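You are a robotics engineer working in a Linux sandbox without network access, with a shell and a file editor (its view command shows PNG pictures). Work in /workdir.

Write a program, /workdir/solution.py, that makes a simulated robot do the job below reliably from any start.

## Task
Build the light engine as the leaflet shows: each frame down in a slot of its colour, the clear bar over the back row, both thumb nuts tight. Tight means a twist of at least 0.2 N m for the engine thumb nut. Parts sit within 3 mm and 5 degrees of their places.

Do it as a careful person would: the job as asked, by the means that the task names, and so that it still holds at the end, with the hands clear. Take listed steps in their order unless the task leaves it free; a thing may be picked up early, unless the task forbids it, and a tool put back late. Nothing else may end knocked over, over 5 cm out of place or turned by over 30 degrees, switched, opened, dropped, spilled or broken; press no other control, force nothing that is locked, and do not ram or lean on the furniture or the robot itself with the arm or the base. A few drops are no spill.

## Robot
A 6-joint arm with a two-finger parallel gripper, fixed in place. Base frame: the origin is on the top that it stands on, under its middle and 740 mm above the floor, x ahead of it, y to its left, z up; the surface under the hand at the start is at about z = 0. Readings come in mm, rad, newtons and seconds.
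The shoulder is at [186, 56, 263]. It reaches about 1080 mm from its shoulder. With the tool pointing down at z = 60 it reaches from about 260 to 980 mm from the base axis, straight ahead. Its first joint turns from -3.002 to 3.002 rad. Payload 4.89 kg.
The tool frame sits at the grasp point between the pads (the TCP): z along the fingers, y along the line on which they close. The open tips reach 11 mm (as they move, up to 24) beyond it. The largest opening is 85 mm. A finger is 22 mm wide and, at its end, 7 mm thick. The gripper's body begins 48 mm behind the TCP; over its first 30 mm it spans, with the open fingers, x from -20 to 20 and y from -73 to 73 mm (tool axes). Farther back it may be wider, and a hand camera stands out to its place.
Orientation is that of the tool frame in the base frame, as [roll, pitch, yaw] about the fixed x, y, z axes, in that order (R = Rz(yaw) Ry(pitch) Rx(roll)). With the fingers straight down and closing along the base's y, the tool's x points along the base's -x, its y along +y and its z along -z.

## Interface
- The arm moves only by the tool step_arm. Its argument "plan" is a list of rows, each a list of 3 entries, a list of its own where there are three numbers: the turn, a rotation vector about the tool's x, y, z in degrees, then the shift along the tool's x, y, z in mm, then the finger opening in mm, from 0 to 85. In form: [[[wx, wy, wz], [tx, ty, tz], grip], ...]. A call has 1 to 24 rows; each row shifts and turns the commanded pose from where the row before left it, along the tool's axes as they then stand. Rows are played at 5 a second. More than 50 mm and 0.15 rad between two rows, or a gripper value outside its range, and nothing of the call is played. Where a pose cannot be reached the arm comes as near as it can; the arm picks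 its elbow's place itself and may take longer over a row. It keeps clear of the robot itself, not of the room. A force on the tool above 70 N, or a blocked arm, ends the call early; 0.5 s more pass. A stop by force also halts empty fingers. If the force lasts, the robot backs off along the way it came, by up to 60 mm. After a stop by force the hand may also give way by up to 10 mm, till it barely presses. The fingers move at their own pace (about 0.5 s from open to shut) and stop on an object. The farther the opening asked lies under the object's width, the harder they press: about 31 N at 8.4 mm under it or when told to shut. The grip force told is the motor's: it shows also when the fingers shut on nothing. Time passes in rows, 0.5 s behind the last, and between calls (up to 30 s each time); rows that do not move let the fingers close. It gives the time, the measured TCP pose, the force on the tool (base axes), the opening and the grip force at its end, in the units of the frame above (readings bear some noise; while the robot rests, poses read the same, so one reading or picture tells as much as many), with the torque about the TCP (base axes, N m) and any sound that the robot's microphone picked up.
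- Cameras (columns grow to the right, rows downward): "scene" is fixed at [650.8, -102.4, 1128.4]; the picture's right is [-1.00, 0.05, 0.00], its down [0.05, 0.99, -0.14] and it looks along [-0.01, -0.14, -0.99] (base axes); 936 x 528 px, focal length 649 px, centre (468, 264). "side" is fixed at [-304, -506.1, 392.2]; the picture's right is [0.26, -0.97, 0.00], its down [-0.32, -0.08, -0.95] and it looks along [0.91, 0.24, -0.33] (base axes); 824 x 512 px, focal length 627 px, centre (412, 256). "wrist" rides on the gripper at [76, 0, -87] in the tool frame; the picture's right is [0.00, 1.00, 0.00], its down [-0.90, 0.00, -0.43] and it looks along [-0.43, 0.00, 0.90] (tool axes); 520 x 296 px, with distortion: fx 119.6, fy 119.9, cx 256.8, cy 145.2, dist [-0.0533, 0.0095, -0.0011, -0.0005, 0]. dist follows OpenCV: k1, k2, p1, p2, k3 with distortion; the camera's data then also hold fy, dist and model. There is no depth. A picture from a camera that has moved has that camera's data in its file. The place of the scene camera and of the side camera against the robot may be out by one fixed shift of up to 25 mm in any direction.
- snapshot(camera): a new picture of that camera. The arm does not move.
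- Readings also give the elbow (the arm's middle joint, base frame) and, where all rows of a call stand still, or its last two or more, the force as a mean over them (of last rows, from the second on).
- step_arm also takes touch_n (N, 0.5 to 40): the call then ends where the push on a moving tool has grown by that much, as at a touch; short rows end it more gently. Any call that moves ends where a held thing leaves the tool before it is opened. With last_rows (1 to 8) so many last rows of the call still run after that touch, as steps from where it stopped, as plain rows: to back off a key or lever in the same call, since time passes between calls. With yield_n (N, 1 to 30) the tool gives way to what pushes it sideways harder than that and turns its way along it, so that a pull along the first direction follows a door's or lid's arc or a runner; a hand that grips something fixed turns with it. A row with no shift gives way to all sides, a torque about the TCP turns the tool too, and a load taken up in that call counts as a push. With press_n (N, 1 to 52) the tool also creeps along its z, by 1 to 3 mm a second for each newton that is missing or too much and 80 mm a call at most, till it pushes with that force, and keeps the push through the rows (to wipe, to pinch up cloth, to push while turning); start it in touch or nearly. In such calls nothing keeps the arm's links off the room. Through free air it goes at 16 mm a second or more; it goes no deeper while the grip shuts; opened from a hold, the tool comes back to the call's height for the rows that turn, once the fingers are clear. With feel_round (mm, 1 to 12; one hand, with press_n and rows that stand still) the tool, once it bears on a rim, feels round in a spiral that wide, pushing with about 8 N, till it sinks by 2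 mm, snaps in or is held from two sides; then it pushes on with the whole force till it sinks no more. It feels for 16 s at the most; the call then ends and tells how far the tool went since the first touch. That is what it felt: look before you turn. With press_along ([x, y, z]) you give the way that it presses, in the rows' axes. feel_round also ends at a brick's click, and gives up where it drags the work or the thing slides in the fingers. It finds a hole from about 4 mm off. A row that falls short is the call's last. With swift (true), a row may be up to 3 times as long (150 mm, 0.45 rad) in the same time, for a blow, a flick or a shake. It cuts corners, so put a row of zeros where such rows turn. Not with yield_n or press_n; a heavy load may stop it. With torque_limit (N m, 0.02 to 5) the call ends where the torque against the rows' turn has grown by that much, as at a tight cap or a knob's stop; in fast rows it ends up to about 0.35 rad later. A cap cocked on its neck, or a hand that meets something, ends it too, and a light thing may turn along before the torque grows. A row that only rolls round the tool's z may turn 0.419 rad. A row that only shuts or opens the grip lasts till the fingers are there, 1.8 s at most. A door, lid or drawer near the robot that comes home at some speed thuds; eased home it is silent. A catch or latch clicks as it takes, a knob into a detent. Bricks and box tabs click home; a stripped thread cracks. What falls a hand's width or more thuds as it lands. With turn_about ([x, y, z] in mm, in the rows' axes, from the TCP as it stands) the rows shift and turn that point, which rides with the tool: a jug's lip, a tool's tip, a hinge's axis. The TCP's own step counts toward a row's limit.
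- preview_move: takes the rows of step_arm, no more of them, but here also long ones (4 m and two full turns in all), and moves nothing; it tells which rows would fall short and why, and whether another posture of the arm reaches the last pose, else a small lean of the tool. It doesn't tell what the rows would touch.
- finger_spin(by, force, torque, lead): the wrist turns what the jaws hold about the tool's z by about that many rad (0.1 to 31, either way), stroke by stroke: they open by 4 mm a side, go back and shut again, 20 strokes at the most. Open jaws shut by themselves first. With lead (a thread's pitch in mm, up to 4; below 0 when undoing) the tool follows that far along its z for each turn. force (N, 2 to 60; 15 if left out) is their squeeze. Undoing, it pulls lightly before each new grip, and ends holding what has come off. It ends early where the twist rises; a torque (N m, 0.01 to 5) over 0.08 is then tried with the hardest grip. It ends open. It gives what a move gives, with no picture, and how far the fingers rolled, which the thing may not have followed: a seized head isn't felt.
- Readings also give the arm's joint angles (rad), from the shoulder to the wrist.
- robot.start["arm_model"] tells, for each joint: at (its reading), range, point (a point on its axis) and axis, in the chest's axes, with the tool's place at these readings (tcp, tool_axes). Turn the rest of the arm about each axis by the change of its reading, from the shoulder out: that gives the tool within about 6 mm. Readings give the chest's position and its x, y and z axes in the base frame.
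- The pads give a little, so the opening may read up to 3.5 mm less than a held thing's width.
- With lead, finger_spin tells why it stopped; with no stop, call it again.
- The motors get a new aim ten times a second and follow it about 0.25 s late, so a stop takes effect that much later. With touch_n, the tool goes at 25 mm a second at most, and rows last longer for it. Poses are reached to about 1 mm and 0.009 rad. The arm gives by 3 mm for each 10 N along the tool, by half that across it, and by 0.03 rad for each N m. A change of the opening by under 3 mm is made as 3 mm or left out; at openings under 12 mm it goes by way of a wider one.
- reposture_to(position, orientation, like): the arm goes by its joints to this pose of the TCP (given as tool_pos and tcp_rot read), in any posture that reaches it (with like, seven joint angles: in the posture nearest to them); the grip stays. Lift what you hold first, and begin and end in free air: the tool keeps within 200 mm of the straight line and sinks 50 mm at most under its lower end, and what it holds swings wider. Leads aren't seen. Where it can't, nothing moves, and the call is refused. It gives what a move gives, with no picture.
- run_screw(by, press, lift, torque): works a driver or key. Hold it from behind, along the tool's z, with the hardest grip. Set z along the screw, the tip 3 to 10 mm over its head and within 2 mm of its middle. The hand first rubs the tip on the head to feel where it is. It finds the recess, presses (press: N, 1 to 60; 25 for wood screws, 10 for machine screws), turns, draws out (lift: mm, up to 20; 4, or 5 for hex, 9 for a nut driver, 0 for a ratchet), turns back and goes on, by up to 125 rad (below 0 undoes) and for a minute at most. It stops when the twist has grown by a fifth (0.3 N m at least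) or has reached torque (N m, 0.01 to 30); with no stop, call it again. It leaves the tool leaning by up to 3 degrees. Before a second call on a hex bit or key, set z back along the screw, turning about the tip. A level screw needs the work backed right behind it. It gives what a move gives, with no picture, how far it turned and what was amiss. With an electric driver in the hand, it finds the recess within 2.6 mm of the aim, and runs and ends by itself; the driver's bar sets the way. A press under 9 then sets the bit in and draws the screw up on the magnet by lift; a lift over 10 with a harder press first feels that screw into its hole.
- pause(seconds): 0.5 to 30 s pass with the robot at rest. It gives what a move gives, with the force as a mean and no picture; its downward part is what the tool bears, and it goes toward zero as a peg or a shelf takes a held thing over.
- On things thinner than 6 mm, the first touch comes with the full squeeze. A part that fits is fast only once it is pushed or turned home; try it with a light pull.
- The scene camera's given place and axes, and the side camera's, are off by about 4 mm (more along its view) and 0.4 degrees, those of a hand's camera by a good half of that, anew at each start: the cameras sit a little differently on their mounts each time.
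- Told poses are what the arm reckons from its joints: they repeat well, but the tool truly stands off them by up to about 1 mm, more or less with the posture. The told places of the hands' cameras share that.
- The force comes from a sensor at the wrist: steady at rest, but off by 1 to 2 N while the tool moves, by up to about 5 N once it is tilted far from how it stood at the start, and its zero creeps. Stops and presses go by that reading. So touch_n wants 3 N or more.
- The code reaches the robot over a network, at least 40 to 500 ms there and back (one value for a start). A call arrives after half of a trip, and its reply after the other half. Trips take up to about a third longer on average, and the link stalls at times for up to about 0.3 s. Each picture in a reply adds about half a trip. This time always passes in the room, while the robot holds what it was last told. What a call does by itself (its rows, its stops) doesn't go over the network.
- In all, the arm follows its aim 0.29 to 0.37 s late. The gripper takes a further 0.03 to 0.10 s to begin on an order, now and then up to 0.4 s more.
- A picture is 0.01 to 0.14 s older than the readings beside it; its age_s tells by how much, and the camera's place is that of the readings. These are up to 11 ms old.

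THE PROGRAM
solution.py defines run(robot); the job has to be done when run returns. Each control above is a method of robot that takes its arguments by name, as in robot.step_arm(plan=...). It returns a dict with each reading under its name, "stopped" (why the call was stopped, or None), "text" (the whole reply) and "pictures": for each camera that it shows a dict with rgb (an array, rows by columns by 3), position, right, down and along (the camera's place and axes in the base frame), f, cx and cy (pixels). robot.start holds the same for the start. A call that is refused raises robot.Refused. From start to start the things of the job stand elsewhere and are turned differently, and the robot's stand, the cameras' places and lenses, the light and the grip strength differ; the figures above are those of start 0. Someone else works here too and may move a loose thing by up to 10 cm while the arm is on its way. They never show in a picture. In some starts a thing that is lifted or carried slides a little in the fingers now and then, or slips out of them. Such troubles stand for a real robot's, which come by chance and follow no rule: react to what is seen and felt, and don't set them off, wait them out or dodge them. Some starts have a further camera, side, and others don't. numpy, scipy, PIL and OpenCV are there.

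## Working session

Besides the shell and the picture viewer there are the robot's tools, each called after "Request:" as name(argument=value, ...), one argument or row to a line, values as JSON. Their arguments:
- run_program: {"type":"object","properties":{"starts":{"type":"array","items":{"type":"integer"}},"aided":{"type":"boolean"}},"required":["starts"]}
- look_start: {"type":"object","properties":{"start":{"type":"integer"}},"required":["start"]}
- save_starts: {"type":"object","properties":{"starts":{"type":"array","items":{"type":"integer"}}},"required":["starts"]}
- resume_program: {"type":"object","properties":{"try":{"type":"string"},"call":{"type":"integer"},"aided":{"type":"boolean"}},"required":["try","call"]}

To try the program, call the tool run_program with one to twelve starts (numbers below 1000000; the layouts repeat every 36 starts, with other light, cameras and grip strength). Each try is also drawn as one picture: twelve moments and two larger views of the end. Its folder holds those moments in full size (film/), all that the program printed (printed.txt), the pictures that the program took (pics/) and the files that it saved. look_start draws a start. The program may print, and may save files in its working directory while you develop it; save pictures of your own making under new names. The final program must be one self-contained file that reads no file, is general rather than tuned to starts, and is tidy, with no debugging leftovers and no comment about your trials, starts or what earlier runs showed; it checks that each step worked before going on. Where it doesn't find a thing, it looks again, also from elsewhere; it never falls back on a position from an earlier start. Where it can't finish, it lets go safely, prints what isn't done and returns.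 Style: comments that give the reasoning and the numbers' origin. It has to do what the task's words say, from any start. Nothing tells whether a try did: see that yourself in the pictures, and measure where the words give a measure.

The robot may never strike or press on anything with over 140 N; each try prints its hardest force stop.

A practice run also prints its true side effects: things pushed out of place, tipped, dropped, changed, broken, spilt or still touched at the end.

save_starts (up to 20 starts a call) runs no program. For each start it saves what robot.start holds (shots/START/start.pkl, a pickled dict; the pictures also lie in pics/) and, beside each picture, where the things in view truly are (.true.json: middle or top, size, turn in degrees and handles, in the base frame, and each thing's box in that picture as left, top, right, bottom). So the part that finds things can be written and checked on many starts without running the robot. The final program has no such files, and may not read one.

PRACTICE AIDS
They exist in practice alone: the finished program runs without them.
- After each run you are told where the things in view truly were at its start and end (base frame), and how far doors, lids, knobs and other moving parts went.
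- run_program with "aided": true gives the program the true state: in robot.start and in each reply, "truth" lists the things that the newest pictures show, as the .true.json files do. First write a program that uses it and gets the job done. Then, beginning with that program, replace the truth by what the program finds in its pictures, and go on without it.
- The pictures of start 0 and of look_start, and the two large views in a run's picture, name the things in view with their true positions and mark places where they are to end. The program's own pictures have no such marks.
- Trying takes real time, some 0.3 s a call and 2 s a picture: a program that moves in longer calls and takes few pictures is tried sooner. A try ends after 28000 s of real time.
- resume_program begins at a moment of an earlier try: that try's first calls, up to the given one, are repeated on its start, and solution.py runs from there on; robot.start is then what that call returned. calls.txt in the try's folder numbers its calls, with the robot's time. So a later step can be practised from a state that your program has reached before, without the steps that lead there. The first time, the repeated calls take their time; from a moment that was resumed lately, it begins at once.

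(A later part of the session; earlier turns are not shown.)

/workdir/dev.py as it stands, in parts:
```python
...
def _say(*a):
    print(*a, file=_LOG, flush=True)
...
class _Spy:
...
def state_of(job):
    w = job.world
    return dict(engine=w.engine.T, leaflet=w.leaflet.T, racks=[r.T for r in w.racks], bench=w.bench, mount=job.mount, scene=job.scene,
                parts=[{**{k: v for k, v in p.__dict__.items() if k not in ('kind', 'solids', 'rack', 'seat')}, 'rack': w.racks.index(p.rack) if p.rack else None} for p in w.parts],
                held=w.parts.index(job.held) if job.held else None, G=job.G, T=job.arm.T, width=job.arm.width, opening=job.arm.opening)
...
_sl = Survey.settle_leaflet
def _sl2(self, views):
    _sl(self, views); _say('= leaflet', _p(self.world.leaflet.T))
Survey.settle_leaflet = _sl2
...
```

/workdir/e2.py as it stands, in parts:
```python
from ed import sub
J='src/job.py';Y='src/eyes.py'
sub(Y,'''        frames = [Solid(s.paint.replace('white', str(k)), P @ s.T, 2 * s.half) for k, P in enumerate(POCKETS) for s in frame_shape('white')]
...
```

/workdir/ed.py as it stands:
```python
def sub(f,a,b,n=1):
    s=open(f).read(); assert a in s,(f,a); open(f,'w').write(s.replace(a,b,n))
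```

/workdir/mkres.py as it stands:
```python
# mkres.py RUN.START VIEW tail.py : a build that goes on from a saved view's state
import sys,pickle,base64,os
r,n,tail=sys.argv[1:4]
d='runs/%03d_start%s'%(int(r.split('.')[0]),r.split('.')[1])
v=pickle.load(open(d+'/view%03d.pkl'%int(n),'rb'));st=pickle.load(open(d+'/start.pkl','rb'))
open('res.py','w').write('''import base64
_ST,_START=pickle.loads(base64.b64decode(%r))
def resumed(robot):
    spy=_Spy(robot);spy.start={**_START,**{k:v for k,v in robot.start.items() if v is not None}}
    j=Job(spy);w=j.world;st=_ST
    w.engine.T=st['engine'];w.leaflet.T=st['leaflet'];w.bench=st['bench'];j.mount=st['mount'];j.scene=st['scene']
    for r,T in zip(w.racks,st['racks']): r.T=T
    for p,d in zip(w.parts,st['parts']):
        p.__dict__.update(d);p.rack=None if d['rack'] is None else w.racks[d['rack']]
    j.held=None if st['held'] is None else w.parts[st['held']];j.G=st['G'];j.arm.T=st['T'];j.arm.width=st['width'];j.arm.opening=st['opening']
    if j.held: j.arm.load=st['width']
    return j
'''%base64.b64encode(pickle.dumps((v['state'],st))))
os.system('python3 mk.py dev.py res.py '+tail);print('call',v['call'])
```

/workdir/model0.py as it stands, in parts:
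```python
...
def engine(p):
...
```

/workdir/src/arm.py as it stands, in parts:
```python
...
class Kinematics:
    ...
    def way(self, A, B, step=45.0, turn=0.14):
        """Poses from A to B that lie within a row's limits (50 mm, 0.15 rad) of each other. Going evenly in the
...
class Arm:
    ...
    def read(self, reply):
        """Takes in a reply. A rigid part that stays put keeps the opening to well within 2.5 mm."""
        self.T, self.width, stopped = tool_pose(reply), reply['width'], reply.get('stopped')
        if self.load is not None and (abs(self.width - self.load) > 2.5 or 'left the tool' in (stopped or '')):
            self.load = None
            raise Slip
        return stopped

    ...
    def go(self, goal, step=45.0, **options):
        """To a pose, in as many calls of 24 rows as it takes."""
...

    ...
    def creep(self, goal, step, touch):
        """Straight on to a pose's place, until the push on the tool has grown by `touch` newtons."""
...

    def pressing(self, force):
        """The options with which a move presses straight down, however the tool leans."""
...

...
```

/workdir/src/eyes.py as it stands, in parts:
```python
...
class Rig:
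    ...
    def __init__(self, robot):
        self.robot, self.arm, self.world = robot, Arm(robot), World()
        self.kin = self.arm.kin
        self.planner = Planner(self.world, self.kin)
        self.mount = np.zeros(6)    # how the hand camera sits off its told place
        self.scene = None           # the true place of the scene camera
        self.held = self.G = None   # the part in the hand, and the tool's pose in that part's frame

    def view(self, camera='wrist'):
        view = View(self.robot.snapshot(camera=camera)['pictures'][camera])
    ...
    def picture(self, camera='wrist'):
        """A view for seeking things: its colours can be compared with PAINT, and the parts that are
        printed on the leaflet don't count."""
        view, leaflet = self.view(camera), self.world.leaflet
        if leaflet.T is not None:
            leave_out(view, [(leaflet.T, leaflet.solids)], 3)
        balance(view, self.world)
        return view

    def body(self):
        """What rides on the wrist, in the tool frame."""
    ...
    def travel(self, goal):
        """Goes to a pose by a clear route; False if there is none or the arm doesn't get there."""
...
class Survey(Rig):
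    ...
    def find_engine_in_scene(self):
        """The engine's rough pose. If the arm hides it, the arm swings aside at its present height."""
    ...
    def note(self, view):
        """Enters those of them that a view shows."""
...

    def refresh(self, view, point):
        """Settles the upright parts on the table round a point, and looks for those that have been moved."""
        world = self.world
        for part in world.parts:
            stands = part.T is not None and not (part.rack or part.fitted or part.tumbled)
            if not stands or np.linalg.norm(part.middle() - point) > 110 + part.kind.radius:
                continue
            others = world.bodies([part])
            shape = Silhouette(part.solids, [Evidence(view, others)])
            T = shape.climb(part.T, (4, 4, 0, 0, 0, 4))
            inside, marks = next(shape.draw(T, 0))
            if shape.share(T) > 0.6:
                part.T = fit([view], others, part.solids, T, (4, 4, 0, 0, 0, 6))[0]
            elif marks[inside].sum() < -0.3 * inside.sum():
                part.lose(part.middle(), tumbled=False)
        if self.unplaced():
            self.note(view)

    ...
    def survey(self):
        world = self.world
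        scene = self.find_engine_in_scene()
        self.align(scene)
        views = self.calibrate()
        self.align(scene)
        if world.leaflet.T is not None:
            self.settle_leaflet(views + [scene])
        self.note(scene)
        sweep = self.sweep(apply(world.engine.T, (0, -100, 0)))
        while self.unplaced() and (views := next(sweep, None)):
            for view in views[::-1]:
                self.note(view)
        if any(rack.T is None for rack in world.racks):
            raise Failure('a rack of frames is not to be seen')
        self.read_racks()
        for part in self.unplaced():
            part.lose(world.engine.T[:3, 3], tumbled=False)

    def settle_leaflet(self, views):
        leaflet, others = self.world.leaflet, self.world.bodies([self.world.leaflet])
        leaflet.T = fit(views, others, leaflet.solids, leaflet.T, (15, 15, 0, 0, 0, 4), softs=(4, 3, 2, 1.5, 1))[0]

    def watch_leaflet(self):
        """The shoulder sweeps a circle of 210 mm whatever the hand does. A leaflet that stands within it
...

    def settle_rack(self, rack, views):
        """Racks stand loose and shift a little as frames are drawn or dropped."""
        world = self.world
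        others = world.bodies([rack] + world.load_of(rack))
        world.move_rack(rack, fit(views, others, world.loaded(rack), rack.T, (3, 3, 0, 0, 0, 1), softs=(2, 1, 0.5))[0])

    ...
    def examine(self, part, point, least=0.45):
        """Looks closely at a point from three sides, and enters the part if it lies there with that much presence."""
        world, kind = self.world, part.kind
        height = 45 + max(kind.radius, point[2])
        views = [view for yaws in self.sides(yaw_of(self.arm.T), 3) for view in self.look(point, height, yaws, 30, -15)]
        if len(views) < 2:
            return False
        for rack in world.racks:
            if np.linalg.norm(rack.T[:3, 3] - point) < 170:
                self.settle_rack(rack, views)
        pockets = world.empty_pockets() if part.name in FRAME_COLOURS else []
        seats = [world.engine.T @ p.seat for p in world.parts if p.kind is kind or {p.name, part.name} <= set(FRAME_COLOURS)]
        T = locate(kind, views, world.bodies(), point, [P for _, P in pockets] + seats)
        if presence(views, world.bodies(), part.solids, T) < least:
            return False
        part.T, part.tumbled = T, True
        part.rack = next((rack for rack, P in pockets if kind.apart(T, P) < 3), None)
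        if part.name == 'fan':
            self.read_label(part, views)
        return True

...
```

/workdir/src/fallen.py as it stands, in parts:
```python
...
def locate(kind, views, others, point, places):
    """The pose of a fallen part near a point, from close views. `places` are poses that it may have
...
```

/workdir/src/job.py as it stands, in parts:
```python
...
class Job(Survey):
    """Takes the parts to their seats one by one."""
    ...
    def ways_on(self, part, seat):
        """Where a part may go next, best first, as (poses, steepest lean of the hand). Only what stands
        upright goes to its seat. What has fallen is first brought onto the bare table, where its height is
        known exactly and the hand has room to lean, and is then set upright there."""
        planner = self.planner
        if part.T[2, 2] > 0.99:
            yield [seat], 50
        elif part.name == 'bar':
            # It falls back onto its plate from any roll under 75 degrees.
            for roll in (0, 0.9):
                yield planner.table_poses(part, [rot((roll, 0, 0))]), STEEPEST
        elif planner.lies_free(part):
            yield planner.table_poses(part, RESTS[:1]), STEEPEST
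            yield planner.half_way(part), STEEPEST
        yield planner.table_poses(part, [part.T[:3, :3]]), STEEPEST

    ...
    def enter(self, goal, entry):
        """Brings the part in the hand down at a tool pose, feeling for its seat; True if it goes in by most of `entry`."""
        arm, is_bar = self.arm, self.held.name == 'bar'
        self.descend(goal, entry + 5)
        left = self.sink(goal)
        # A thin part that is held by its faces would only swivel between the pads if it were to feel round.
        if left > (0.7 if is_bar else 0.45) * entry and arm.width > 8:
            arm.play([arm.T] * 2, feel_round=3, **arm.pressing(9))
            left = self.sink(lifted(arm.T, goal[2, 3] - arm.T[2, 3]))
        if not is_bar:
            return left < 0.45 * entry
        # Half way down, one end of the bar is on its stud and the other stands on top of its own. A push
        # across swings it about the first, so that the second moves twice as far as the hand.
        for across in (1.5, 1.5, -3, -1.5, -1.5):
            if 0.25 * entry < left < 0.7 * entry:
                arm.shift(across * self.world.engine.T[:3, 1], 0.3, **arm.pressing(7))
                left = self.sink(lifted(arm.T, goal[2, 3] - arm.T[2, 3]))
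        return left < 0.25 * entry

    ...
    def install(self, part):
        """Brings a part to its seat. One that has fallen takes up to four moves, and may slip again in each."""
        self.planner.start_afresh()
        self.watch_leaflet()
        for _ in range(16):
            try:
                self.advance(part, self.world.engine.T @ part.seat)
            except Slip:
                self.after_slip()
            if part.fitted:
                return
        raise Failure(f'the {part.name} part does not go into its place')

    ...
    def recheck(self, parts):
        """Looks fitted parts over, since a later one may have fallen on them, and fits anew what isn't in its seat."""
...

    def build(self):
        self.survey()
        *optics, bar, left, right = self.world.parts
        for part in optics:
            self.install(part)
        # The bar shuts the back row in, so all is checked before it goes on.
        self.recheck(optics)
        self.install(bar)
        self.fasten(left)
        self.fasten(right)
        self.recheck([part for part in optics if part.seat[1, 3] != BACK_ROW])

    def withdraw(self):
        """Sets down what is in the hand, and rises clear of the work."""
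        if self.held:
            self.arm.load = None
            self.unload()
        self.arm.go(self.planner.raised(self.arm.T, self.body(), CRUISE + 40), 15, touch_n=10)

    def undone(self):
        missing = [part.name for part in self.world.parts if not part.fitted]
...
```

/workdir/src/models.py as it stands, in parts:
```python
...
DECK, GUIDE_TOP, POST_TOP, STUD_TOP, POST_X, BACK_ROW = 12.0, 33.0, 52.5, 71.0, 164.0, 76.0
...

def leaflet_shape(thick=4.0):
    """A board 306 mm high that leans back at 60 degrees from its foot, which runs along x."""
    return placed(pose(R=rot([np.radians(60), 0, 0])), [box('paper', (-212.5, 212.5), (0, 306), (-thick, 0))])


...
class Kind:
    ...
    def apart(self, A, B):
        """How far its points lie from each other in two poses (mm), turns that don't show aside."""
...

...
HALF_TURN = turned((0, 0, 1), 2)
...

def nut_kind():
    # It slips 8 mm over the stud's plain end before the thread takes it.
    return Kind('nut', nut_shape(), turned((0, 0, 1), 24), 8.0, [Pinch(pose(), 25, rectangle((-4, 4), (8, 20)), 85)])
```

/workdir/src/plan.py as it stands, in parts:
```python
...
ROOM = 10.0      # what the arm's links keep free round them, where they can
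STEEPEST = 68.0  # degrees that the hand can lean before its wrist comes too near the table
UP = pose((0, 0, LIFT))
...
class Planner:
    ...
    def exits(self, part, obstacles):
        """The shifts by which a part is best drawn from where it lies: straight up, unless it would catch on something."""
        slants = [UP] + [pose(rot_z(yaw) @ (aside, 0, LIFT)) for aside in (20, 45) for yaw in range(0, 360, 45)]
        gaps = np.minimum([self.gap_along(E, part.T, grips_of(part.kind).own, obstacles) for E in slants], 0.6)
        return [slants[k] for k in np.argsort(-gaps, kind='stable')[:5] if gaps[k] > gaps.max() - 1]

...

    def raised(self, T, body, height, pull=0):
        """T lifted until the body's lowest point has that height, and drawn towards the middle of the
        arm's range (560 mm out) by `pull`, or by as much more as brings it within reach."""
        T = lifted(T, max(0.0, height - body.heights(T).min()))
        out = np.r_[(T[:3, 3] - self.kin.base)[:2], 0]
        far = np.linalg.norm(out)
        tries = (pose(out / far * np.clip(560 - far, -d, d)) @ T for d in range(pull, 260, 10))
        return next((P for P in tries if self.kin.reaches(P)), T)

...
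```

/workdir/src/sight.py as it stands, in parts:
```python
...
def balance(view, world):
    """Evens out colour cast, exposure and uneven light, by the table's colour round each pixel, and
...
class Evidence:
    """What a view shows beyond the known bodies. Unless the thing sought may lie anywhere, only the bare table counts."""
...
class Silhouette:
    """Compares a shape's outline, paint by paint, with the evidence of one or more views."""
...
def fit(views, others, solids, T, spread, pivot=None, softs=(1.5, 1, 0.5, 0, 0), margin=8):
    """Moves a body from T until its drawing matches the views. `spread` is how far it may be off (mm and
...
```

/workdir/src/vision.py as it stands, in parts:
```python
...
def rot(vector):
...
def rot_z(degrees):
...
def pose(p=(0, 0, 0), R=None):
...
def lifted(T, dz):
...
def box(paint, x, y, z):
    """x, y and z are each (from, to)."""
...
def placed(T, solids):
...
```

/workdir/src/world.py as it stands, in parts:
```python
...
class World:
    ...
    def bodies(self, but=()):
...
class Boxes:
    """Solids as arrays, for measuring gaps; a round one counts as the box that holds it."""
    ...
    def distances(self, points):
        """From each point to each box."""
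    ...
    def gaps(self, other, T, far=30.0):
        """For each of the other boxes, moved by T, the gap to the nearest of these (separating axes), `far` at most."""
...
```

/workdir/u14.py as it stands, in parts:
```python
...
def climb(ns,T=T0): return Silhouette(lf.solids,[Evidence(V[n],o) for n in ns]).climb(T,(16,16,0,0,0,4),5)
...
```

```bash
cd /workdir && cat ed.py && cat > e1.py <<'E'
from ed import sub
# --- bar
sub('job','''        for across in (1.5, 1.5, -3, -1.5, -1.5):
            if 0.25 * entry < left < 0.7 * entry:
                arm.shift(across * self.world.engine.T[:3, 1], 0.3, **arm.pressing(7))
''','''        start, across = arm.T[:3, 3], self.world.engine.T[:3, 1]
        for aside in (1.5, 3, 4.5, 0, -1.5, -3, -4.5):
            if 0.25 * entry < left < 0.7 * entry:
                arm.shift((aside - (arm.T[:3, 3] - start) @ across) * across, 0.3, **arm.pressing(7))
''')
sub('eyes','''        T = locate(kind, views, world.bodies(), point, [P for _, P in pockets] + seats)
''','''        if part.name == 'bar':
            seats += [seats[0] @ P for P in BAR_PERCHES]
        T = locate(kind, views, world.bodies(), point, [P for _, P in pockets] + seats)
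''')
sub('models','''def nut_kind():
''','''# From its seat, the poses in which the bar stands on top of both studs or of either one.
BAR_PERCHES = [lifted(pose(), STUD_TOP - POST_TOP)] + [
    pose((x, 0, 0), rot([0, (STUD_TOP - POST_TOP) / (2 * x), 0])) @ pose((-x, 0, 0)) for x in (-POST_X, POST_X)]


def nut_kind():
''')
sub('plan','''        slants = [UP] + [pose(rot_z(yaw)''','''        seat = self.world.engine.T @ part.seat
        if part.kind.apart(part.T, lifted(seat, part.T[2, 3] - seat[2, 3])) < 12:
            return [UP]    # the only way off studs and out of guides
        slants = [UP] + [pose(rot_z(yaw)''')
# --- leaflet
sub('models','''def leaflet_shape(thick=4.0):
    """A board 306 mm high that leans back at 60 degrees from its foot, which runs along x."""
    return placed(pose(R=rot([np.radians(60), 0, 0])), [box('paper', (-212.5, 212.5), (0, 306), (-thick, 0))])
''','''# The leaflet is a board 306 mm high that leans back at 60 degrees from the front edge of a flat foot.
BOARD = pose(R=rot([np.radians(60), 0, 0]))
LEAFLET_FOOT = box('paper', (-212.5, 212.5), (0, 190), (0, 3))
# The tool on the middle of its top edge, with the fingers down along its two faces.
LEAFLET_GRIP = BOARD @ pose((0, 301, 2), np.array([[-1, 0, 0], [0, 0, -1], [0, -1, 0]]))


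def leaflet_shape(thick=4.0):
    return placed(BOARD, [box('paper', (-212.5, 212.5), (0, 306), (-thick, 0))])
''')
sub('plan','''STEEPEST = 68.0  #''','''SHOULDER = 214.0  # the radius that the shoulder sweeps, whatever the hand does
STEEPEST = 68.0  #''')
sub('plan','''    def raised(self, T, body, height, pull=0):''','''    def crowds_shoulder(self, T, margin=8.0):
        """Whether a leaflet at T may stand in the shoulder's way; its place is known to about 8 mm."""
        return T is not None and Boxes([(T, leaflet_shape())]).distances(self.kin.base[None]).min() < SHOULDER + margin

    def leaflet_shift(self):
        """The shortest slide, sideways and a little back, that takes the leaflet well out of the shoulder's
        way and leaves it room; None if there is none."""
        world, T = self.world, self.world.leaflet.T
        own, others = Boxes([(pose(), leaflet_shape() + [LEAFLET_FOOT])]), Boxes(world.bodies([world.leaflet, world.stand]))
        shifts = (T[:3, :3] @ rot_z(yaw) @ (d, 0, 0) for d in range(10, 131, 10) for yaw in (20, 160, 0, 180, 40, 140))
        return next((shift for shift in shifts if not self.crowds_shoulder(pose(shift) @ T, 20)
                     and all(others.gaps(own, pose(f * shift) @ T).min() > 8 for f in (0.5, 1))), None)

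    def raised(self, T, body, height, pull=0):''')
sub('eyes','''        if world.leaflet.T is not None:
            self.settle_leaflet(views + [scene])
        self.note(scene)
        sweep =''','''        if leaflet.T is not None:
            others = world.bodies([leaflet])
            leaflet.T = fit(views + [scene], others, leaflet.solids, leaflet.T, (15, 15, 0, 0, 0, 4), softs=(4, 3, 2, 1.5, 1))[0]
        self.note(scene)
        self.leaflet_aside()
        sweep =''')
sub('eyes','''        world = self.world
        scene = self.find_engine_in_scene()''','''        world, leaflet = self.world, self.world.leaflet
        scene = self.find_engine_in_scene()''')
s=open('src/eyes.py').read()
a=s.index('    def settle_leaflet');b=s.index('    def settle_rack')
s=s[:a]+'''    def settle_leaflet(self):
        world, view = self.world, self.view('scene')
        balance(view, world)
        shape = Silhouette(world.leaflet.solids, [Evidence(view, world.bodies([world.leaflet]))])
        world.leaflet.T = shape.climb(world.leaflet.T, (16, 16, 0, 0, 0, 4), 5)

    def slide_leaflet(self, shift):
        """Takes the leaflet by its top edge and slides it along the table. How far it has gone is read from
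        pictures taken before and after, while the arm stands high and hides little of it."""
        arm, leaflet, back = self.arm, self.world.leaflet, pose((0, 0, -110))
        arm.grip(50)
        grip = next((LEAFLET_GRIP @ S for S in HALF_TURN if self.travel(leaflet.T @ LEAFLET_GRIP @ S @ back)), None)
        if grip is None:
            return
        self.settle_leaflet()
        before = leaflet.T
        if not (arm.go(before @ grip @ back) or arm.creep(before @ grip, 5, 4)):
            arm.grip(0)
            start = arm.T[:3, 3]
            arm.shift(shift, 4, touch_n=10)
            leaflet.T = pose((arm.T[:3, 3] - start) * (1, 1, 0)) @ before
            arm.grip(50)
        arm.go(arm.T @ back, 15)
        self.settle_leaflet()
        self.slid += (leaflet.T - before)[:3, 3]

    def leaflet_aside(self):
        """A leaflet that the shoulder would shove is first moved out of its way."""
        for _ in range(2):
            if self.planner.crowds_shoulder(self.world.leaflet.T):
                self.note(self.picture('scene'))
                shift = self.planner.leaflet_shift()
                if shift is not None:
                    self.slide_leaflet(shift)

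    def leaflet_back(self):
        for _ in range(3):
            if np.linalg.norm(self.slid) > 15:
                self.slide_leaflet(-self.slid)

'''+s[b:]
open('src/eyes.py','w').write(s)
sub('eyes','''        self.held = self.G = None   # the part in the hand, and the tool's pose in that part's frame
''','''        self.held = self.G = None   # the part in the hand, and the tool's pose in that part's frame
        self.slid = np.zeros(3)     # how far the leaflet has been slid from where it stood
''')
sub('job','''        self.watch_leaflet()
''','''        # If the leaflet couldn't be moved aside, the shoulder may have pushed it.
        if self.planner.crowds_shoulder(self.world.leaflet.T):
            self.settle_leaflet()
''')
sub('job','''        self.recheck([part for part in optics if part.seat[1, 3] != BACK_ROW])
''','''        self.recheck([part for part in optics if part.seat[1, 3] != BACK_ROW])
        self.leaflet_back()
''')
sub('job','''        """Sets down what is in the hand, and rises clear of the work."""''','''        """Sets down what is in the hand, rises clear of the work and puts the leaflet back."""''')
sub('job','''CRUISE + 40), 15, touch_n=10)
''','''CRUISE + 40), 15, touch_n=10)
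        self.leaflet_back()
''')
E
python3 e1.py
python3 - <<'E'
s=open('/workdir/dev.py').read()
s=s.replace('''def _sl2(self, views):
    _sl(self, views);''','''def _sl2(self):
    _sl(self);''').replace("scene=job.scene,","scene=job.scene, slid=job.slid.copy(),")
open('/workdir/dev.py','w').write(s)
s=open('/workdir/mkres.py').read()
s=s.replace("j.scene=st['scene']\n","j.scene=st['scene'];j.slid=st.get('slid',np.zeros(3))\n")
open('/workdir/mkres.py','w').write(s)
E
cat > tl.py <<'E'
def run(robot):
    pickle.dump({k: v for k, v in robot.start.items() if k not in ('pictures', 'truth')}, open('start.pkl', 'wb'))
    j=Job(_Spy(robot));j.survey();_say('SLID',j.slid);j.view('scene');j.leaflet_back();_say('SLID',j.slid)
E
python3 mk.py dev.py tl.py; cat mk.py
```

```text
def sub(f,a,b,n=1):
    s=open(f).read(); assert a in s,(f,a); open(f,'w').write(s.replace(a,b,n))
import sys,re
files=['src/%s.py'%n for n in 'vision arm models world sight fallen plan eyes job'.split()]+sys.argv[1:]
out=[re.sub(r'^from (vision|arm|models|world|sight|fallen|plan|eyes|job) import \*\n','',open(f).read(),flags=re.M).strip('\n') for f in files]
open('solution.py','w').write('\n\n\n'.join(out)+'\n')Traceback (most recent call last):
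  File "/workdir/e1.py", line 3, in <module>
    sub('job','''        for across in (1.5, 1.5, -3, -1.5, -1.5):
    ~~~^^^^^^^^^^^^^^^^^^^^^^^^^^^^^^^^^^^^^^^^^^^^^^^^^^^^^^^^^^^
                if 0.25 * entry < left < 0.7 * entry:
                ^^^^^^^^^^^^^^^^^^^^^^^^^^^^^^^^^^^^^
    ...<4 lines>...
                    arm.shift((aside - (arm.T[:3, 3] - start) @ across) * across, 0.3, **arm.pressing(7))
                    ^^^^^^^^^^^^^^^^^^^^^^^^^^^^^^^^^^^^^^^^^^^^^^^^^^^^^^^^^^^^^^^^^^^^^^^^^^^^^^^^^^^^^
    ''')
    ^^^^
  File "/workdir/ed.py", line 2, in sub
    s=open(f).read(); assert a in s,(f,a); open(f,'w').write(s.replace(a,b,n))
      ~~~~^^^
FileNotFoundError: [Errno 2] No such file or directory: 'job'
```

```bash
cd /workdir && cat > ed.py <<'E'
def sub(f,a,b,n=1):
    if '.' not in f: f='/workdir/src/%s.py'%f
    s=open(f).read(); assert a in s,(f,a); open(f,'w').write(s.replace(a,b,n))
E
python3 e1.py && python3 mk.py dev.py tl.py && python3 -c "
import ast;ast.parse(open('solution.py').read())" && grep -n "slid" dev.py mkres.py | cut -c1-80
```

```text
dev.py:52:    return dict(engine=w.engine.T, leaflet=w.leaflet.T, racks=[r.T for
mkres.py:11:    w.engine.T=st['engine'];w.leaflet.T=st['leaflet'];w.bench=st['be
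```

Request:
run_program(
  starts=[18,32,34,1,16],
)

```text
start 18: the program ran to its end; ended at 108 s after 54 calls; force stops 0; side effects: none; picture: runs/037_start18/film.png
truly, at the start (base frame, mm): relay lens middle [255.0, -408.0, 26.0], turned -3.0 degrees; red picture panel middle [257.0, -372.0, 31.0], turned -3.0 degrees; fold mirror middle [259.0, -336.0, 26.0], turned -3.0 degrees; purple dichroic mirror middle [261.0, -300.0, 26.0], turned -3.0 degrees; fold mirror middle [262.0, -264.0, 26.0], turned -3.0 degrees; relay lens middle [264.0, -229.0, 26.0], turned -3.0 degrees; green picture panel middle [266.0, -193.0, 31.0], turned -3.0 degrees; lens array middle [754.0, -377.0, 26.0], turned -2.0 degrees; fold mirror middle [755.0, -341.0, 26.0], turned -2.0 degrees; blue picture panel middle [756.0, -305.0, 31.0], turned -2.0 degrees; polarising plate middle [757.0, -269.0, 26.0], turned -2.0 degrees; yellow dichroic mirror middle [758.0, -233.0, 26.0], turned -2.0 degrees; lens array middle [760.0, -197.0, 26.0], turned -2.0 degrees; condenser lens middle [761.0, -161.0, 26.0], turned -2.0 degrees; combining prism middle [191.0, -300.0, 17.0], turned 83.0 degrees; flanged zoom lens middle [982.0, -274.0, 24.0], turned -173.0 degrees
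truly, at the end (base frame, mm): relay lens middle [255.0, -408.0, 26.0], turned -3.0 degrees; red picture panel middle [257.0, -372.0, 31.0], turned -3.0 degrees; fold mirror middle [259.0, -336.0, 26.0], turned -3.0 degrees; purple dichroic mirror middle [261.0, -300.0, 26.0], turned -3.0 degrees; fold mirror middle [262.0, -264.0, 26.0], turned -3.0 degrees; relay lens middle [264.0, -229.0, 26.0], turned -3.0 degrees; green picture panel middle [266.0, -193.0, 31.0], turned -3.0 degrees; lens array middle [754.0, -377.0, 26.0], turned -2.0 degrees; fold mirror middle [755.0, -341.0, 26.0], turned -2.0 degrees; blue picture panel middle [756.0, -305.0, 31.0], turned -2.0 degrees; polarising plate middle [757.0, -269.0, 26.0], turned -2.0 degrees; yellow dichroic mirror middle [758.0, -233.0, 26.0], turned -2.0 degrees; lens array middle [760.0, -197.0, 26.0], turned -2.0 degrees; condenser lens middle [761.0, -161.0, 26.0], turned -2.0 degrees; combining prism middle [191.0, -300.0, 17.0], turned 83.0 degrees; flanged zoom lens middle [982.0, -274.0, 24.0], turned -173.0 degrees

start 32: the program ran to its end; ended at 90 s after 51 calls; force stops 0; side effects: none; picture: runs/037_start32/film.png
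truly, at the start (base frame, mm): relay lens middle [200.0, -385.0, 26.0], turned -5.0 degrees; red picture panel middle [203.0, -349.0, 31.0], turned -5.0 degrees; fold mirror middle [206.0, -313.0, 26.0], turned -5.0 degrees; purple dichroic mirror middle [208.0, -277.0, 26.0], turned -5.0 degrees; fold mirror middle [211.0, -242.0, 26.0], turned -5.0 degrees; relay lens middle [214.0, -206.0, 26.0], turned -5.0 degrees; green picture panel middle [217.0, -170.0, 31.0], turned -5.0 degrees; lens array middle [700.0, -460.0, 26.0], turned -9.0 degrees; fold mirror middle [706.0, -424.0, 26.0], turned -9.0 degrees; blue picture panel middle [711.0, -389.0, 31.0], turned -9.0 degrees; polarising plate middle [717.0, -353.0, 26.0], turned -9.0 degrees; yellow dichroic mirror middle [722.0, -318.0, 26.0], turned -9.0 degrees; lens array middle [728.0, -282.0, 26.0], turned -9.0 degrees; condenser lens middle [733.0, -246.0, 26.0], turned -9.0 degrees; combining prism middle [187.0, -463.0, 17.0], turned -148.0 degrees; flanged zoom lens middle [868.0, -264.0, 24.0], turned 86.0 degrees
truly, at the end (base frame, mm): relay lens middle [200.0, -385.0, 26.0], turned -5.0 degrees; red picture panel middle [203.0, -349.0, 31.0], turned -5.0 degrees; fold mirror middle [206.0, -313.0, 26.0], turned -5.0 degrees; purple dichroic mirror middle [208.0, -277.0, 26.0], turned -5.0 degrees; fold mirror middle [211.0, -242.0, 26.0], turned -5.0 degrees; relay lens middle [214.0, -206.0, 26.0], turned -5.0 degrees; green picture panel middle [217.0, -170.0, 31.0], turned -5.0 degrees; lens array middle [700.0, -460.0, 26.0], turned -9.0 degrees; fold mirror middle [706.0, -424.0, 26.0], turned -9.0 degrees; blue picture panel middle [711.0, -389.0, 31.0], turned -9.0 degrees; polarising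 plate middle [717.0, -353.0, 26.0], turned -9.0 degrees; yellow dichroic mirror middle [722.0, -318.0, 26.0], turned -9.0 degrees; lens array middle [728.0, -282.0, 26.0], turned -9.0 degrees; condenser lens middle [733.0, -246.0, 26.0], turned -9.0 degrees; combining prism middle [187.0, -463.0, 17.0], turned -148.0 degrees; flanged zoom lens middle [868.0, -264.0, 24.0], turned 86.0 degrees

start 34: the program ran to its end; ended at 95 s after 53 calls; force stops 0; side effects: none; picture: runs/037_start34/film.png
truly, at the start (base frame, mm): relay lens middle [254.0, -408.0, 26.0], turned 0.0 degrees; red picture panel middle [254.0, -372.0, 31.0], turned 0.0 degrees; fold mirror middle [254.0, -336.0, 26.0], turned 0.0 degrees; purple dichroic mirror middle [254.0, -300.0, 26.0], turned 0.0 degrees; fold mirror middle [254.0, -264.0, 26.0], turned 0.0 degrees; relay lens middle [254.0, -228.0, 26.0], turned 0.0 degrees; green picture panel middle [254.0, -192.0, 31.0], turned 0.0 degrees; lens array middle [746.0, -473.0, 26.0], turned 4.0 degrees; fold mirror middle [743.0, -437.0, 26.0], turned 4.0 degrees; blue picture panel middle [741.0, -401.0, 31.0], turned 4.0 degrees; polarising plate middle [739.0, -365.0, 26.0], turned 4.0 degrees; yellow dichroic mirror middle [736.0, -329.0, 26.0], turned 4.0 degrees; lens array middle [734.0, -294.0, 26.0], turned 4.0 degrees; condenser lens middle [731.0, -258.0, 26.0], turned 4.0 degrees; combining prism middle [98.0, -364.0, 17.0], turned 30.0 degrees; flanged zoom lens middle [776.0, -124.0, 24.0], turned -114.0 degrees
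truly, at the end (base frame, mm): relay lens middle [254.0, -408.0, 26.0], turned 0.0 degrees; red picture panel middle [254.0, -372.0, 31.0], turned 0.0 degrees; fold mirror middle [254.0, -336.0, 26.0], turned 0.0 degrees; purple dichroic mirror middle [254.0, -300.0, 26.0], turned 0.0 degrees; fold mirror middle [254.0, -264.0, 26.0], turned 0.0 degrees; relay lens middle [254.0, -228.0, 26.0], turned 0.0 degrees; green picture panel middle [254.0, -192.0, 31.0], turned 0.0 degrees; lens array middle [746.0, -473.0, 26.0], turned 4.0 degrees; fold mirror middle [743.0, -437.0, 26.0], turned 4.0 degrees; blue picture panel middle [741.0, -401.0, 31.0], turned 4.0 degrees; polarising plate middle [739.0, -365.0, 26.0], turned 4.0 degrees; yellow dichroic mirror middle [736.0, -329.0, 26.0], turned 4.0 degrees; lens array middle [734.0, -294.0, 26.0], turned 4.0 degrees; condenser lens middle [731.0, -258.0, 26.0], turned 4.0 degrees; combining prism middle [98.0, -364.0, 17.0], turned 30.0 degrees; flanged zoom lens middle [776.0, -124.0, 24.0], turned -114.0 degrees

start 1: the program ran to its end; ended at 87 s after 52 calls; force stops 0; side effects: none; picture: runs/037_start1/film.png
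truly, at the start (base frame, mm): relay lens middle [331.0, -393.0, 26.0], turned -2.0 degrees; red picture panel middle [332.0, -357.0, 31.0], turned -2.0 degrees; fold mirror middle [334.0, -321.0, 26.0], turned -2.0 degrees; purple dichroic mirror middle [335.0, -285.0, 26.0], turned -2.0 degrees; fold mirror middle [337.0, -249.0, 26.0], turned -2.0 degrees; relay lens middle [339.0, -213.0, 26.0], turned -2.0 degrees; green picture panel middle [340.0, -177.0, 31.0], turned -2.0 degrees; lens array middle [851.0, -322.0, 26.0], turned -17.0 degrees; fold mirror middle [861.0, -288.0, 26.0], turned -17.0 degrees; blue picture panel middle [872.0, -253.0, 31.0], turned -17.0 degrees; polarising plate middle [883.0, -219.0, 26.0], turned -17.0 degrees; yellow dichroic mirror middle [894.0, -185.0, 26.0], turned -17.0 degrees; lens array middle [904.0, -150.0, 26.0], turned -17.0 degrees; condenser lens middle [915.0, -116.0, 26.0], turned -17.0 degrees; combining prism middle [132.0, -241.0, 17.0], turned 76.0 degrees; flanged zoom lens middle [1029.0, -71.0, 24.0], turned -134.0 degrees
truly, at the end (base frame, mm): relay lens middle [331.0, -393.0, 26.0], turned -2.0 degrees; red picture panel middle [332.0, -357.0, 31.0], turned -2.0 degrees; fold mirror middle [334.0, -321.0, 26.0], turned -2.0 degrees; purple dichroic mirror middle [335.0, -285.0, 26.0], turned -2.0 degrees; fold mirror middle [337.0, -249.0, 26.0], turned -2.0 degrees; relay lens middle [339.0, -213.0, 26.0], turned -2.0 degrees; green picture panel middle [340.0, -177.0, 31.0], turned -2.0 degrees; lens array middle [851.0, -322.0, 26.0], turned -17.0 degrees; fold mirror middle [861.0, -288.0, 26.0], turned -17.0 degrees; blue picture panel middle [872.0, -253.0, 31.0], turned -17.0 degrees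; polarising plate middle [883.0, -219.0, 26.0], turned -17.0 degrees; yellow dichroic mirror middle [894.0, -185.0, 26.0], turned -17.0 degrees; lens array middle [904.0, -150.0, 26.0], turned -17.0 degrees; condenser lens middle [915.0, -116.0, 26.0], turned -17.0 degrees; combining prism middle [132.0, -241.0, 17.0], turned 76.0 degrees; flanged zoom lens middle [1029.0, -71.0, 24.0], turned -134.0 degrees

start 16: the program ran to its end; ended at 90 s after 52 calls; force stops 0; side effects: none; picture: runs/037_start16/film.png
truly, at the start (base frame, mm): relay lens middle [263.0, -376.0, 26.0], turned -1.0 degrees; red picture panel middle [264.0, -340.0, 31.0], turned -1.0 degrees; fold mirror middle [265.0, -304.0, 26.0], turned -1.0 degrees; purple dichroic mirror middle [266.0, -268.0, 26.0], turned -1.0 degrees; fold mirror middle [266.0, -232.0, 26.0], turned -1.0 degrees; relay lens middle [267.0, -196.0, 26.0], turned -1.0 degrees; green picture panel middle [268.0, -160.0, 31.0], turned -1.0 degrees; lens array middle [727.0, -368.0, 26.0], turned -5.0 degrees; fold mirror middle [730.0, -332.0, 26.0], turned -5.0 degrees; blue picture panel middle [733.0, -296.0, 31.0], turned -5.0 degrees; polarising plate middle [736.0, -260.0, 26.0], turned -5.0 degrees; yellow dichroic mirror middle [739.0, -224.0, 26.0], turned -5.0 degrees; lens array middle [742.0, -189.0, 26.0], turned -5.0 degrees; condenser lens middle [745.0, -153.0, 26.0], turned -5.0 degrees; combining prism middle [61.0, -253.0, 17.0], turned 8.0 degrees; flanged zoom lens middle [839.0, -200.0, 24.0], turned -98.0 degrees
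truly, at the end (base frame, mm): relay lens middle [263.0, -376.0, 26.0], turned -1.0 degrees; red picture panel middle [264.0, -340.0, 31.0], turned -1.0 degrees; fold mirror middle [265.0, -304.0, 26.0], turned -1.0 degrees; purple dichroic mirror middle [266.0, -268.0, 26.0], turned -1.0 degrees; fold mirror middle [266.0, -232.0, 26.0], turned -1.0 degrees; relay lens middle [267.0, -196.0, 26.0], turned -1.0 degrees; green picture panel middle [268.0, -160.0, 31.0], turned -1.0 degrees; lens array middle [727.0, -368.0, 26.0], turned -5.0 degrees; fold mirror middle [730.0, -332.0, 26.0], turned -5.0 degrees; blue picture panel middle [733.0, -296.0, 31.0], turned -5.0 degrees; polarising plate middle [736.0, -260.0, 26.0], turned -5.0 degrees; yellow dichroic mirror middle [739.0, -224.0, 26.0], turned -5.0 degrees; lens array middle [742.0, -189.0, 26.0], turned -5.0 degrees; condenser lens middle [745.0, -153.0, 26.0], turned -5.0 degrees; combining prism middle [61.0, -253.0, 17.0], turned 8.0 degrees; flanged zoom lens middle [839.0, -200.0, 24.0], turned -98.0 degrees
```

```bash
cd /workdir && for s in 18 32 34 1 16; do echo == $s; sed -n '/leaflet_aside/,$p' runs/037_start$s/log.txt | grep -v -E 'colour|rack|VIEW' | cut -c1-150 | head -60; done 2>&1 | head -170; python3 lmove.py runs/037_*
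```

```text
== 18
  > leaflet_aside 
    > slide_leaflet [79.9  3.4 -0. ]
      #17 step  rows1 t38 (492.0 -282.1 130.6 y-0.4 u179.9) F [-0.2  0.  -0.1] w49.9    
      #19 step  rows2 t41 (492.1 -282.7 201.5 y-0.4 u179.9) F [-0.3 -0.4 -0.5] w49.9    
      #20 step  rows23 t46 (424.7 71.4 358.2 y-177.3 u150.4) F [ 0.5 -1.5  0.6] w49.9    
      #21 step  rows1 t47 (425.9 72.5 357.1 y-177.4 u150.0) F [ 0.  -1.1  0.9] w49.9    
      > settle_leaflet 
      < settle_leaflet None [0.2s]
= leaflet (437.2 -135.2 -0.0 y1.4 u0.0)
      #23 step  rows1 t49 (432.2 68.5 357.3 y-178.9 u150.0) F [-0.4 -0.2  0.7] w49.9    
      #24 step to4 rows23 t54 (432.9 13.2 261.3 y-178.9 u150.0) F [-0.3 -0.3  1.4] w49.9    
      #25 step  rows1 t56 (432.9 13.3 261.6 y-179.0 u150.0) F [-0.5  0.   1.5] w3.1    
      #26 step to10 rows21 t61 (513.2 16.8 261.4 y-179.0 u149.9) F [-2.7  0.8  6. ] w2.7    
      #27 step  rows1 t62 (513.2 16.9 260.0 y-179.0 u150.0) F [ 0.  -0.8  0.7] w50.3    
      #28 step  rows8 t65 (511.0 71.9 355.4 y-179.0 u150.0) F [-0.1 -0.9  0.6] w50.3    
      > settle_leaflet 
      < settle_leaflet None [0.3s]
= leaflet (519.8 -129.7 -0.0 y0.9 u0.0)
    < slide_leaflet None [1.7s]
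  < leaflet_aside None [1.9s]
      #31 step  rows15 t70 (803.2 -340.7 217.2 y178.1 u179.8) F [ 0.2 -0.1  0.2] w50.3    
      #32 step  rows3 t72 (801.2 -340.9 100.1 y178.1 u179.6) F [ 0.2 -0.2  0. ] w50.3    
      #35 step  rows4 t75 (805.1 -202.3 98.7 y178.1 u179.9) F [-0.1 -0.4  0.2] w50.3    
      #38 step  rows16 t81 (302.1 -371.6 101.1 y177.1 u179.8) F [ 0.4 -0.6 -0.3] w50.3    
      #41 step  rows4 t83 (310.0 -233.3 140.3 y176.7 u179.9) F [-0.4 -0.6  0.1] w50.3    
< survey None [17.6s]
SLID [82.6  5.5  0. ]
> leaflet_back 
  > slide_leaflet [-82.6  -5.5  -0. ]
    #44 step  rows1 t86 (310.0 -233.7 140.3 y176.7 u179.9) F [-0.3 -0.8  0. ] w50.3    
    #46 step  rows13 t90 (514.6 74.8 357.2 y-179.0 u150.0) F [-0.2 -1.   1.3] w50.3    
    > settle_leaflet 
    < settle_leaflet None [0.3s]
= leaflet (519.5 -129.7 -0.0 y1.4 u0.0)
    #48 step  rows1 t92 (514.5 73.5 357.4 y-178.4 u150.1) F [ 0.  -0.7  0.6] w50.3    
    #49 step to4 rows23 t97 (516.5 18.0 261.3 y-178.5 u150.1) F [-0.1 -0.6  1.6] w50.3    
    #50 step  rows1 t98 (516.6 18.1 261.7 y-178.6 u150.0) F [ 0.1 -0.1  2.4] w3.1    
    #51 step to10 rows21 t104 (435.0 13.4 261.6 y-178.4 u150.0) F [ 1.6 -0.9  4.1] w2.7    
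    #52 step  rows1 t105 (434.6 13.7 260.6 y-178.4 u150.1) F [ 0.  -0.7  1.2] w49.9    
    #53 step  rows8 t107 (432.5 67.7 356.0 y-178.4 u150.1) F [ 0.  -0.6  0.3] w49.9    
    > settle_leaflet 
    < settle_leaflet None [0.2s]
= leaflet (437.9 -132.4 -0.0 y1.4 u0.0)
  < slide_leaflet None [0.7s]
< leaflet_back None [0.7s]
SLID [1.  2.8 0. ]
== 32
  > leaflet_aside 
    > slide_leaflet [46.9 17.2 -0. ]
      #15 step  rows1 t28 (450.6 -280.1 129.4 y0.0 u179.9) F [ 0.  -0.1 -0.3] w49.9    
      #17 step  rows1 t30 (450.8 -280.4 157.1 y0.0 u179.8) F [-0.3 -0.4 -0.3] w49.9    
      #18 step  rows23 t36 (454.4 105.2 356.4 y-179.8 u149.9) F [-0.2  0.1  1.7] w49.9    
      > settle_leaflet 
      < settle_leaflet None [0.3s]
= leaflet (458.6 -90.8 -0.0 y-0.8 u0.0)
      #20 step  rows1 t37 (462.3 113.2 356.9 y179.0 u150.0) F [-0.9 -0.1  1.4] w49.9    
      #21 step to4 rows23 t42 (461.5 58.7 262.2 y179.1 u150.0) F [-0.6  0.5  1.7] w49.9    
      #22 step  rows1 t44 (461.4 58.8 261.9 y179.1 u150.0) F [0.  0.3 2.1] w2.9    
      #23 step to10 rows13 t47 (508.4 75.6 261.8 y179.0 u150.0) F [-1.2  0.8  1.5] w2.9    
      #24 step  rows1 t48 (508.5 75.6 261.8 y179.0 u150.0) F [-0.3  0.3  1.9] w49.9    
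      #25 step  rows8 t51 (509.3 130.3 357.7 y179.0 u150.0) F [-0.5 -0.1  0.9] w49.9    
      > settle_leaflet 
      < settle_leaflet None [0.2s]
= leaflet (503.3 -71.0 -0.0 y-1.1 u0.0)
    < slide_leaflet None [1.2s]
  < leaflet_aside None [1.4s]
      #28 step  rows15 t56 (772.3 -290.8 198.0 y171.1 u179.6) F [-0.1  0.   0.1] w49.9    
      #29 step  rows3 t57 (773.7 -291.8 100.5 y171.0 u179.7) F [ 0.3  0.  -0.4] w49.9    
      #32 step  rows4 t59 (750.5 -429.9 99.5 y171.0 u179.6) F [-0.2 -0.1 -0.4] w49.9    
      #35 step  rows15 t65 (248.5 -349.0 98.7 y174.5 u179.5) F [-0.2  0.1 -0.4] w49.9    
      #38 step  rows4 t67 (259.1 -211.0 100.4 y175.0 u179.9) F [ 0.  -0.3 -0.5] w49.9    
< survey None [15.8s]
SLID [44.7 19.8  0. ]
> leaflet_back 
  > slide_leaflet [-44.7 -19.8  -0. ]
    #41 step  rows1 t70 (259.1 -211.6 100.6 y175.0 u179.9) F [ 0.1 -0.4 -0.3] w49.9    
    #43 step  rows16 t74 (506.4 134.1 356.4 y179.3 u150.0) F [-0.3 -0.2  1.5] w49.9    
    > settle_leaflet 
    < settle_leaflet None [0.2s]
= leaflet (503.3 -71.0 -0.0 y-1.1 u0.0)
    #45 step  rows1 t76 (507.4 131.3 357.2 y178.7 u150.1) F [-0.5  0.   1.6] w49.9    
    #46 step to4 rows22 t81 (506.2 79.1 260.1 y178.7 u150.1) F [-0.5  0.4  1.2] w49.9    
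    #47 step  rows1 t82 (506.5 79.2 261.2 y178.7 u150.0) F [-0.3 -0.1  5.5] w2.9    
    #48 step to10 rows13 t86 (461.8 59.0 261.0 y178.9 u150.1) F [-0.8  0.7  1.8] w2.9    
    #49 step  rows1 t87 (461.9 58.8 261.0 y178.9 u150.1) F [-0.2 -0.1  1.8] w49.9    
    #50 step  rows8 t89 (462.5 113.6 356.3 y178.9 u150.1) F [-0.3 -0.4  0.9] w49.9    
    > settle_leaflet 
    < settle_leaflet None [0.2s]
= leaflet (458.9 -87.2 -0.0 y-0.8 u0.0)
  < slide_leaflet None [0.7s]
< leaflet_back None [0.7s]
SLID [0.3 3.6 0. ]
== 34
  > leaflet_aside 
    > slide_leaflet [37.4 14.2 -0. ]
      #17 step  rows1 t34 (501.2 -264.6 130.0 y0.2 u179.9) F [-0.3 -0.2  0.2] w50.4    
      #19 step  rows2 t36 (500.9 -264.4 186.6 y0.2 u179.9) F [0.8 0.3 0. ] w50.4    
      #20 step  rows23 t41 (465.5 92.6 356.6 y-179.2 u149.9) F [-0.2 -1.2 -0.5] w50.4    
      > settle_leaflet 
      < settle_leaflet None [0.2s]
= leaflet (482.4 -102.9 -0.0 y-0.8 u0.0)
      #22 step  rows1 t43 (485.4 101.4 356.9 y178.9 u149.9) F [-0.5 -0.8  0.6] w50.4    
      #23 step to4 rows23 t48 (485.3 46.5 261.2 y179.0 u149.9) F [-0.8 -0.1  0. ] w50.4    
      #24 step  rows1 t50 (485.3 46.6 261.4 y179.1 u149.9) F [-1.   0.4  0.6] w2.8    
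      #25 step to10 rows10 t52 (522.5 60.0 261.4 y178.9 u150.0) F [-1.6  1.  -0.5] w2.8    
      #26 step  rows1 t54 (522.9 60.0 260.3 y178.9 u150.0) F [-1.7  0.   0.6] w50.4    
      #27 step  rows8 t56 (523.0 115.4 356.1 y178.9 u150.0) F [-0.2 -0.8 -1. ] w50.4    
      > settle_leaflet 
      < settle_leaflet None [0.2s]
= leaflet (520.3 -88.5 -0.0 y-1.0 u0.0)
    < slide_leaflet None [1.5s]
  < leaflet_aside None [1.7s]
      #30 step  rows18 t62 (791.8 -431.1 184.7 y-175.8 u179.6) F [0.  0.4 0.6] w50.4    
      #31 step  rows2 t63 (790.7 -431.7 100.1 y-175.8 u179.7) F [ 0.1 -0.4 -0.2] w50.4    
      #34 step  rows4 t65 (781.3 -291.2 99.9 y-176.4 u179.9) F [-0.2  0.3  0.2] w50.4    
      #37 step  rows14 t71 (300.2 -372.2 100.7 y-179.7 u179.8) F [ 0.2 -0.6  1.2] w50.4    
      #40 step  rows4 t73 (301.4 -232.7 99.3 y179.9 u179.8) F [-0.2 -0.3  0. ] w50.4    
< survey None [17.3s]
SLID [37.9 14.4  0. ]
> leaflet_back 
  > slide_leaflet [-37.9 -14.4  -0. ]
    #43 step  rows1 t76 (301.4 -233.1 99.6 y179.9 u179.9) F [ 0.2 -0.5  0.7] w50.4    
    #45 step  rows15 t80 (525.5 116.1 356.1 y178.9 u149.9) F [-0.7 -0.9 -0.1] w50.4    
    > settle_leaflet 
    < settle_leaflet None [0.2s]
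= leaflet (519.3 -88.5 -0.0 y-1.0 u0.0)
    #47 step  rows1 t81 (523.4 114.5 356.7 y178.9 u149.9) F [-0.8 -1.  -0.5] w50.4    
    #48 step to4 rows22 t86 (521.7 59.4 261.5 y178.9 u149.9) F [-0.8 -1.  -0.1] w50.4    
    #49 step  rows1 t88 (521.6 59.4 261.3 y178.9 u149.9) F [-1.2 -0.3  0.1] w2.8    
    #50 step to10 rows11 t91 (484.1 44.9 261.2 y178.9 u149.9) F [-0.6  0.2 -0.1] w2.8    
    #51 step  rows1 t92 (484.0 44.9 261.2 y178.9 u149.9) F [-0.5 -0.3 -0.4] w50.4    
    #52 step  rows8 t94 (485.3 100.3 356.5 y178.9 u149.9) F [-1.3 -0.5  0. ] w50.4    
    > settle_leaflet 
    < settle_leaflet None [0.2s]
= leaflet (483.1 -103.0 -0.0 y-0.8 u0.0)
  < slide_leaflet None [0.7s]
< leaflet_back None [0.7s]
SLID [ 1.7 -0.1  0. ]
== 1
  > leaflet_aside 
    > slide_leaflet [28.2 10.1 -0. ]
      #15 step  rows1 t26 (599.7 -175.5 130.7 y0.4 u179.9) F [-0.2  0.1  0. ] w50.0    
      #17 step  rows2 t28 (600.2 -175.0 186.0 y0.5 u179.8) F [ 0.2 -0.2 -0.2] w50.0    
      #18 step  rows23 t34 (453.6 185.2 357.6 y179.6 u150.0) F [ 0.3 -0.1 -0.8] w50.0    
      #19 step  rows1 t34 (451.6 184.9 356.8 y179.5 u149.9) F [ 0.6  0.3 -0.4] w50.0    
      > settle_leaflet 
      < settle_leaflet None [0.3s]
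= leaflet (453.8 -7.8 0.0 y-1.8 u0.0)
      #21 step  rows1 t36 (459.5 196.3 357.0 y178.5 u149.9) F [ 0.  -0.1 -0.5] w50.0    
      #22 step to4 rows23 t41 (458.5 141.4 260.8 y178.5 u149.9) F [ 0.3  0.6 -0.1] w50.0    
      #23 step  rows1 t42 (458.6 141.7 261.1 y178.2 u150.3) F [0.4 1.1 0.6] w2.9    
      #24 step to10 rows8 t45 (486.3 151.6 261.4 y178.2 u150.2) F [-1.1  0.1 -0.5] w2.9    
      #25 step  rows1 t46 (486.3 151.6 261.3 y178.1 u150.3) F [-0.2  0.3 -0.9] w50.4    
      #26 step  rows8 t48 (488.7 206.0 356.5 y178.1 u150.3) F [ 0.2  0.1 -1. ] w50.4    
      > settle_leaflet 
      < settle_leaflet None [0.3s]
= leaflet (482.5 5.1 0.0 y-1.8 u0.0)
    < slide_leaflet None [1.8s]
  < leaflet_aside None [2.2s]
      #29 step  rows16 t55 (921.4 -153.9 261.0 y163.1 u179.8) F [-0.4  0.6  0.2] w50.4    
      #30 step  rows4 t57 (949.4 -161.6 99.7 y163.1 u179.8) F [-0.3  0.1  0.5] w50.4    
      #33 step  rows4 t59 (908.6 -296.6 100.8 y163.2 u180.0) F [-0.1  0.2 -0.1] w50.4    
      #36 step  rows14 t65 (386.7 -212.9 99.7 y176.7 u179.9) F [0.3 0.  0.3] w50.4    
      #39 step  rows4 t67 (377.4 -355.5 99.3 y176.7 u180.0) F [-0.1  0.5  0.1] w50.4    
< survey None [16.6s]
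SLID [28.7 12.9  0. ]
> leaflet_back 
  > slide_leaflet [-28.7 -12.9  -0. ]
    #42 step  rows1 t69 (377.5 -355.2 99.4 y176.7 u179.9) F [-0.1  0.4  0.1] w50.4    
037_start1 ('(469.9 -92.1 -0.0 y30.0 u0.0)', ['2mm(-1,2,0.3° n205/239)'])
037_start16 ('(491.2 -82.1 -0.0 y0.0 u0.0)', ['3mm(2,1,-0.5° n224/271)'])
037_start18 ('(429.4 -145.4 -0.0 y0.4 u0.0)', ['1mm(-1,1,1.0° n115/159)'])
037_start32 ('(456.3 -100.6 -0.0 y-1.0 u0.0)', ['4mm(2,3,-0.1° n295/338)'])
037_start34 ('(481.8 -98.2 0.0 y-0.7 u0.0)', ['1mm(-0,-1,-0.3° n118/143)'])
```

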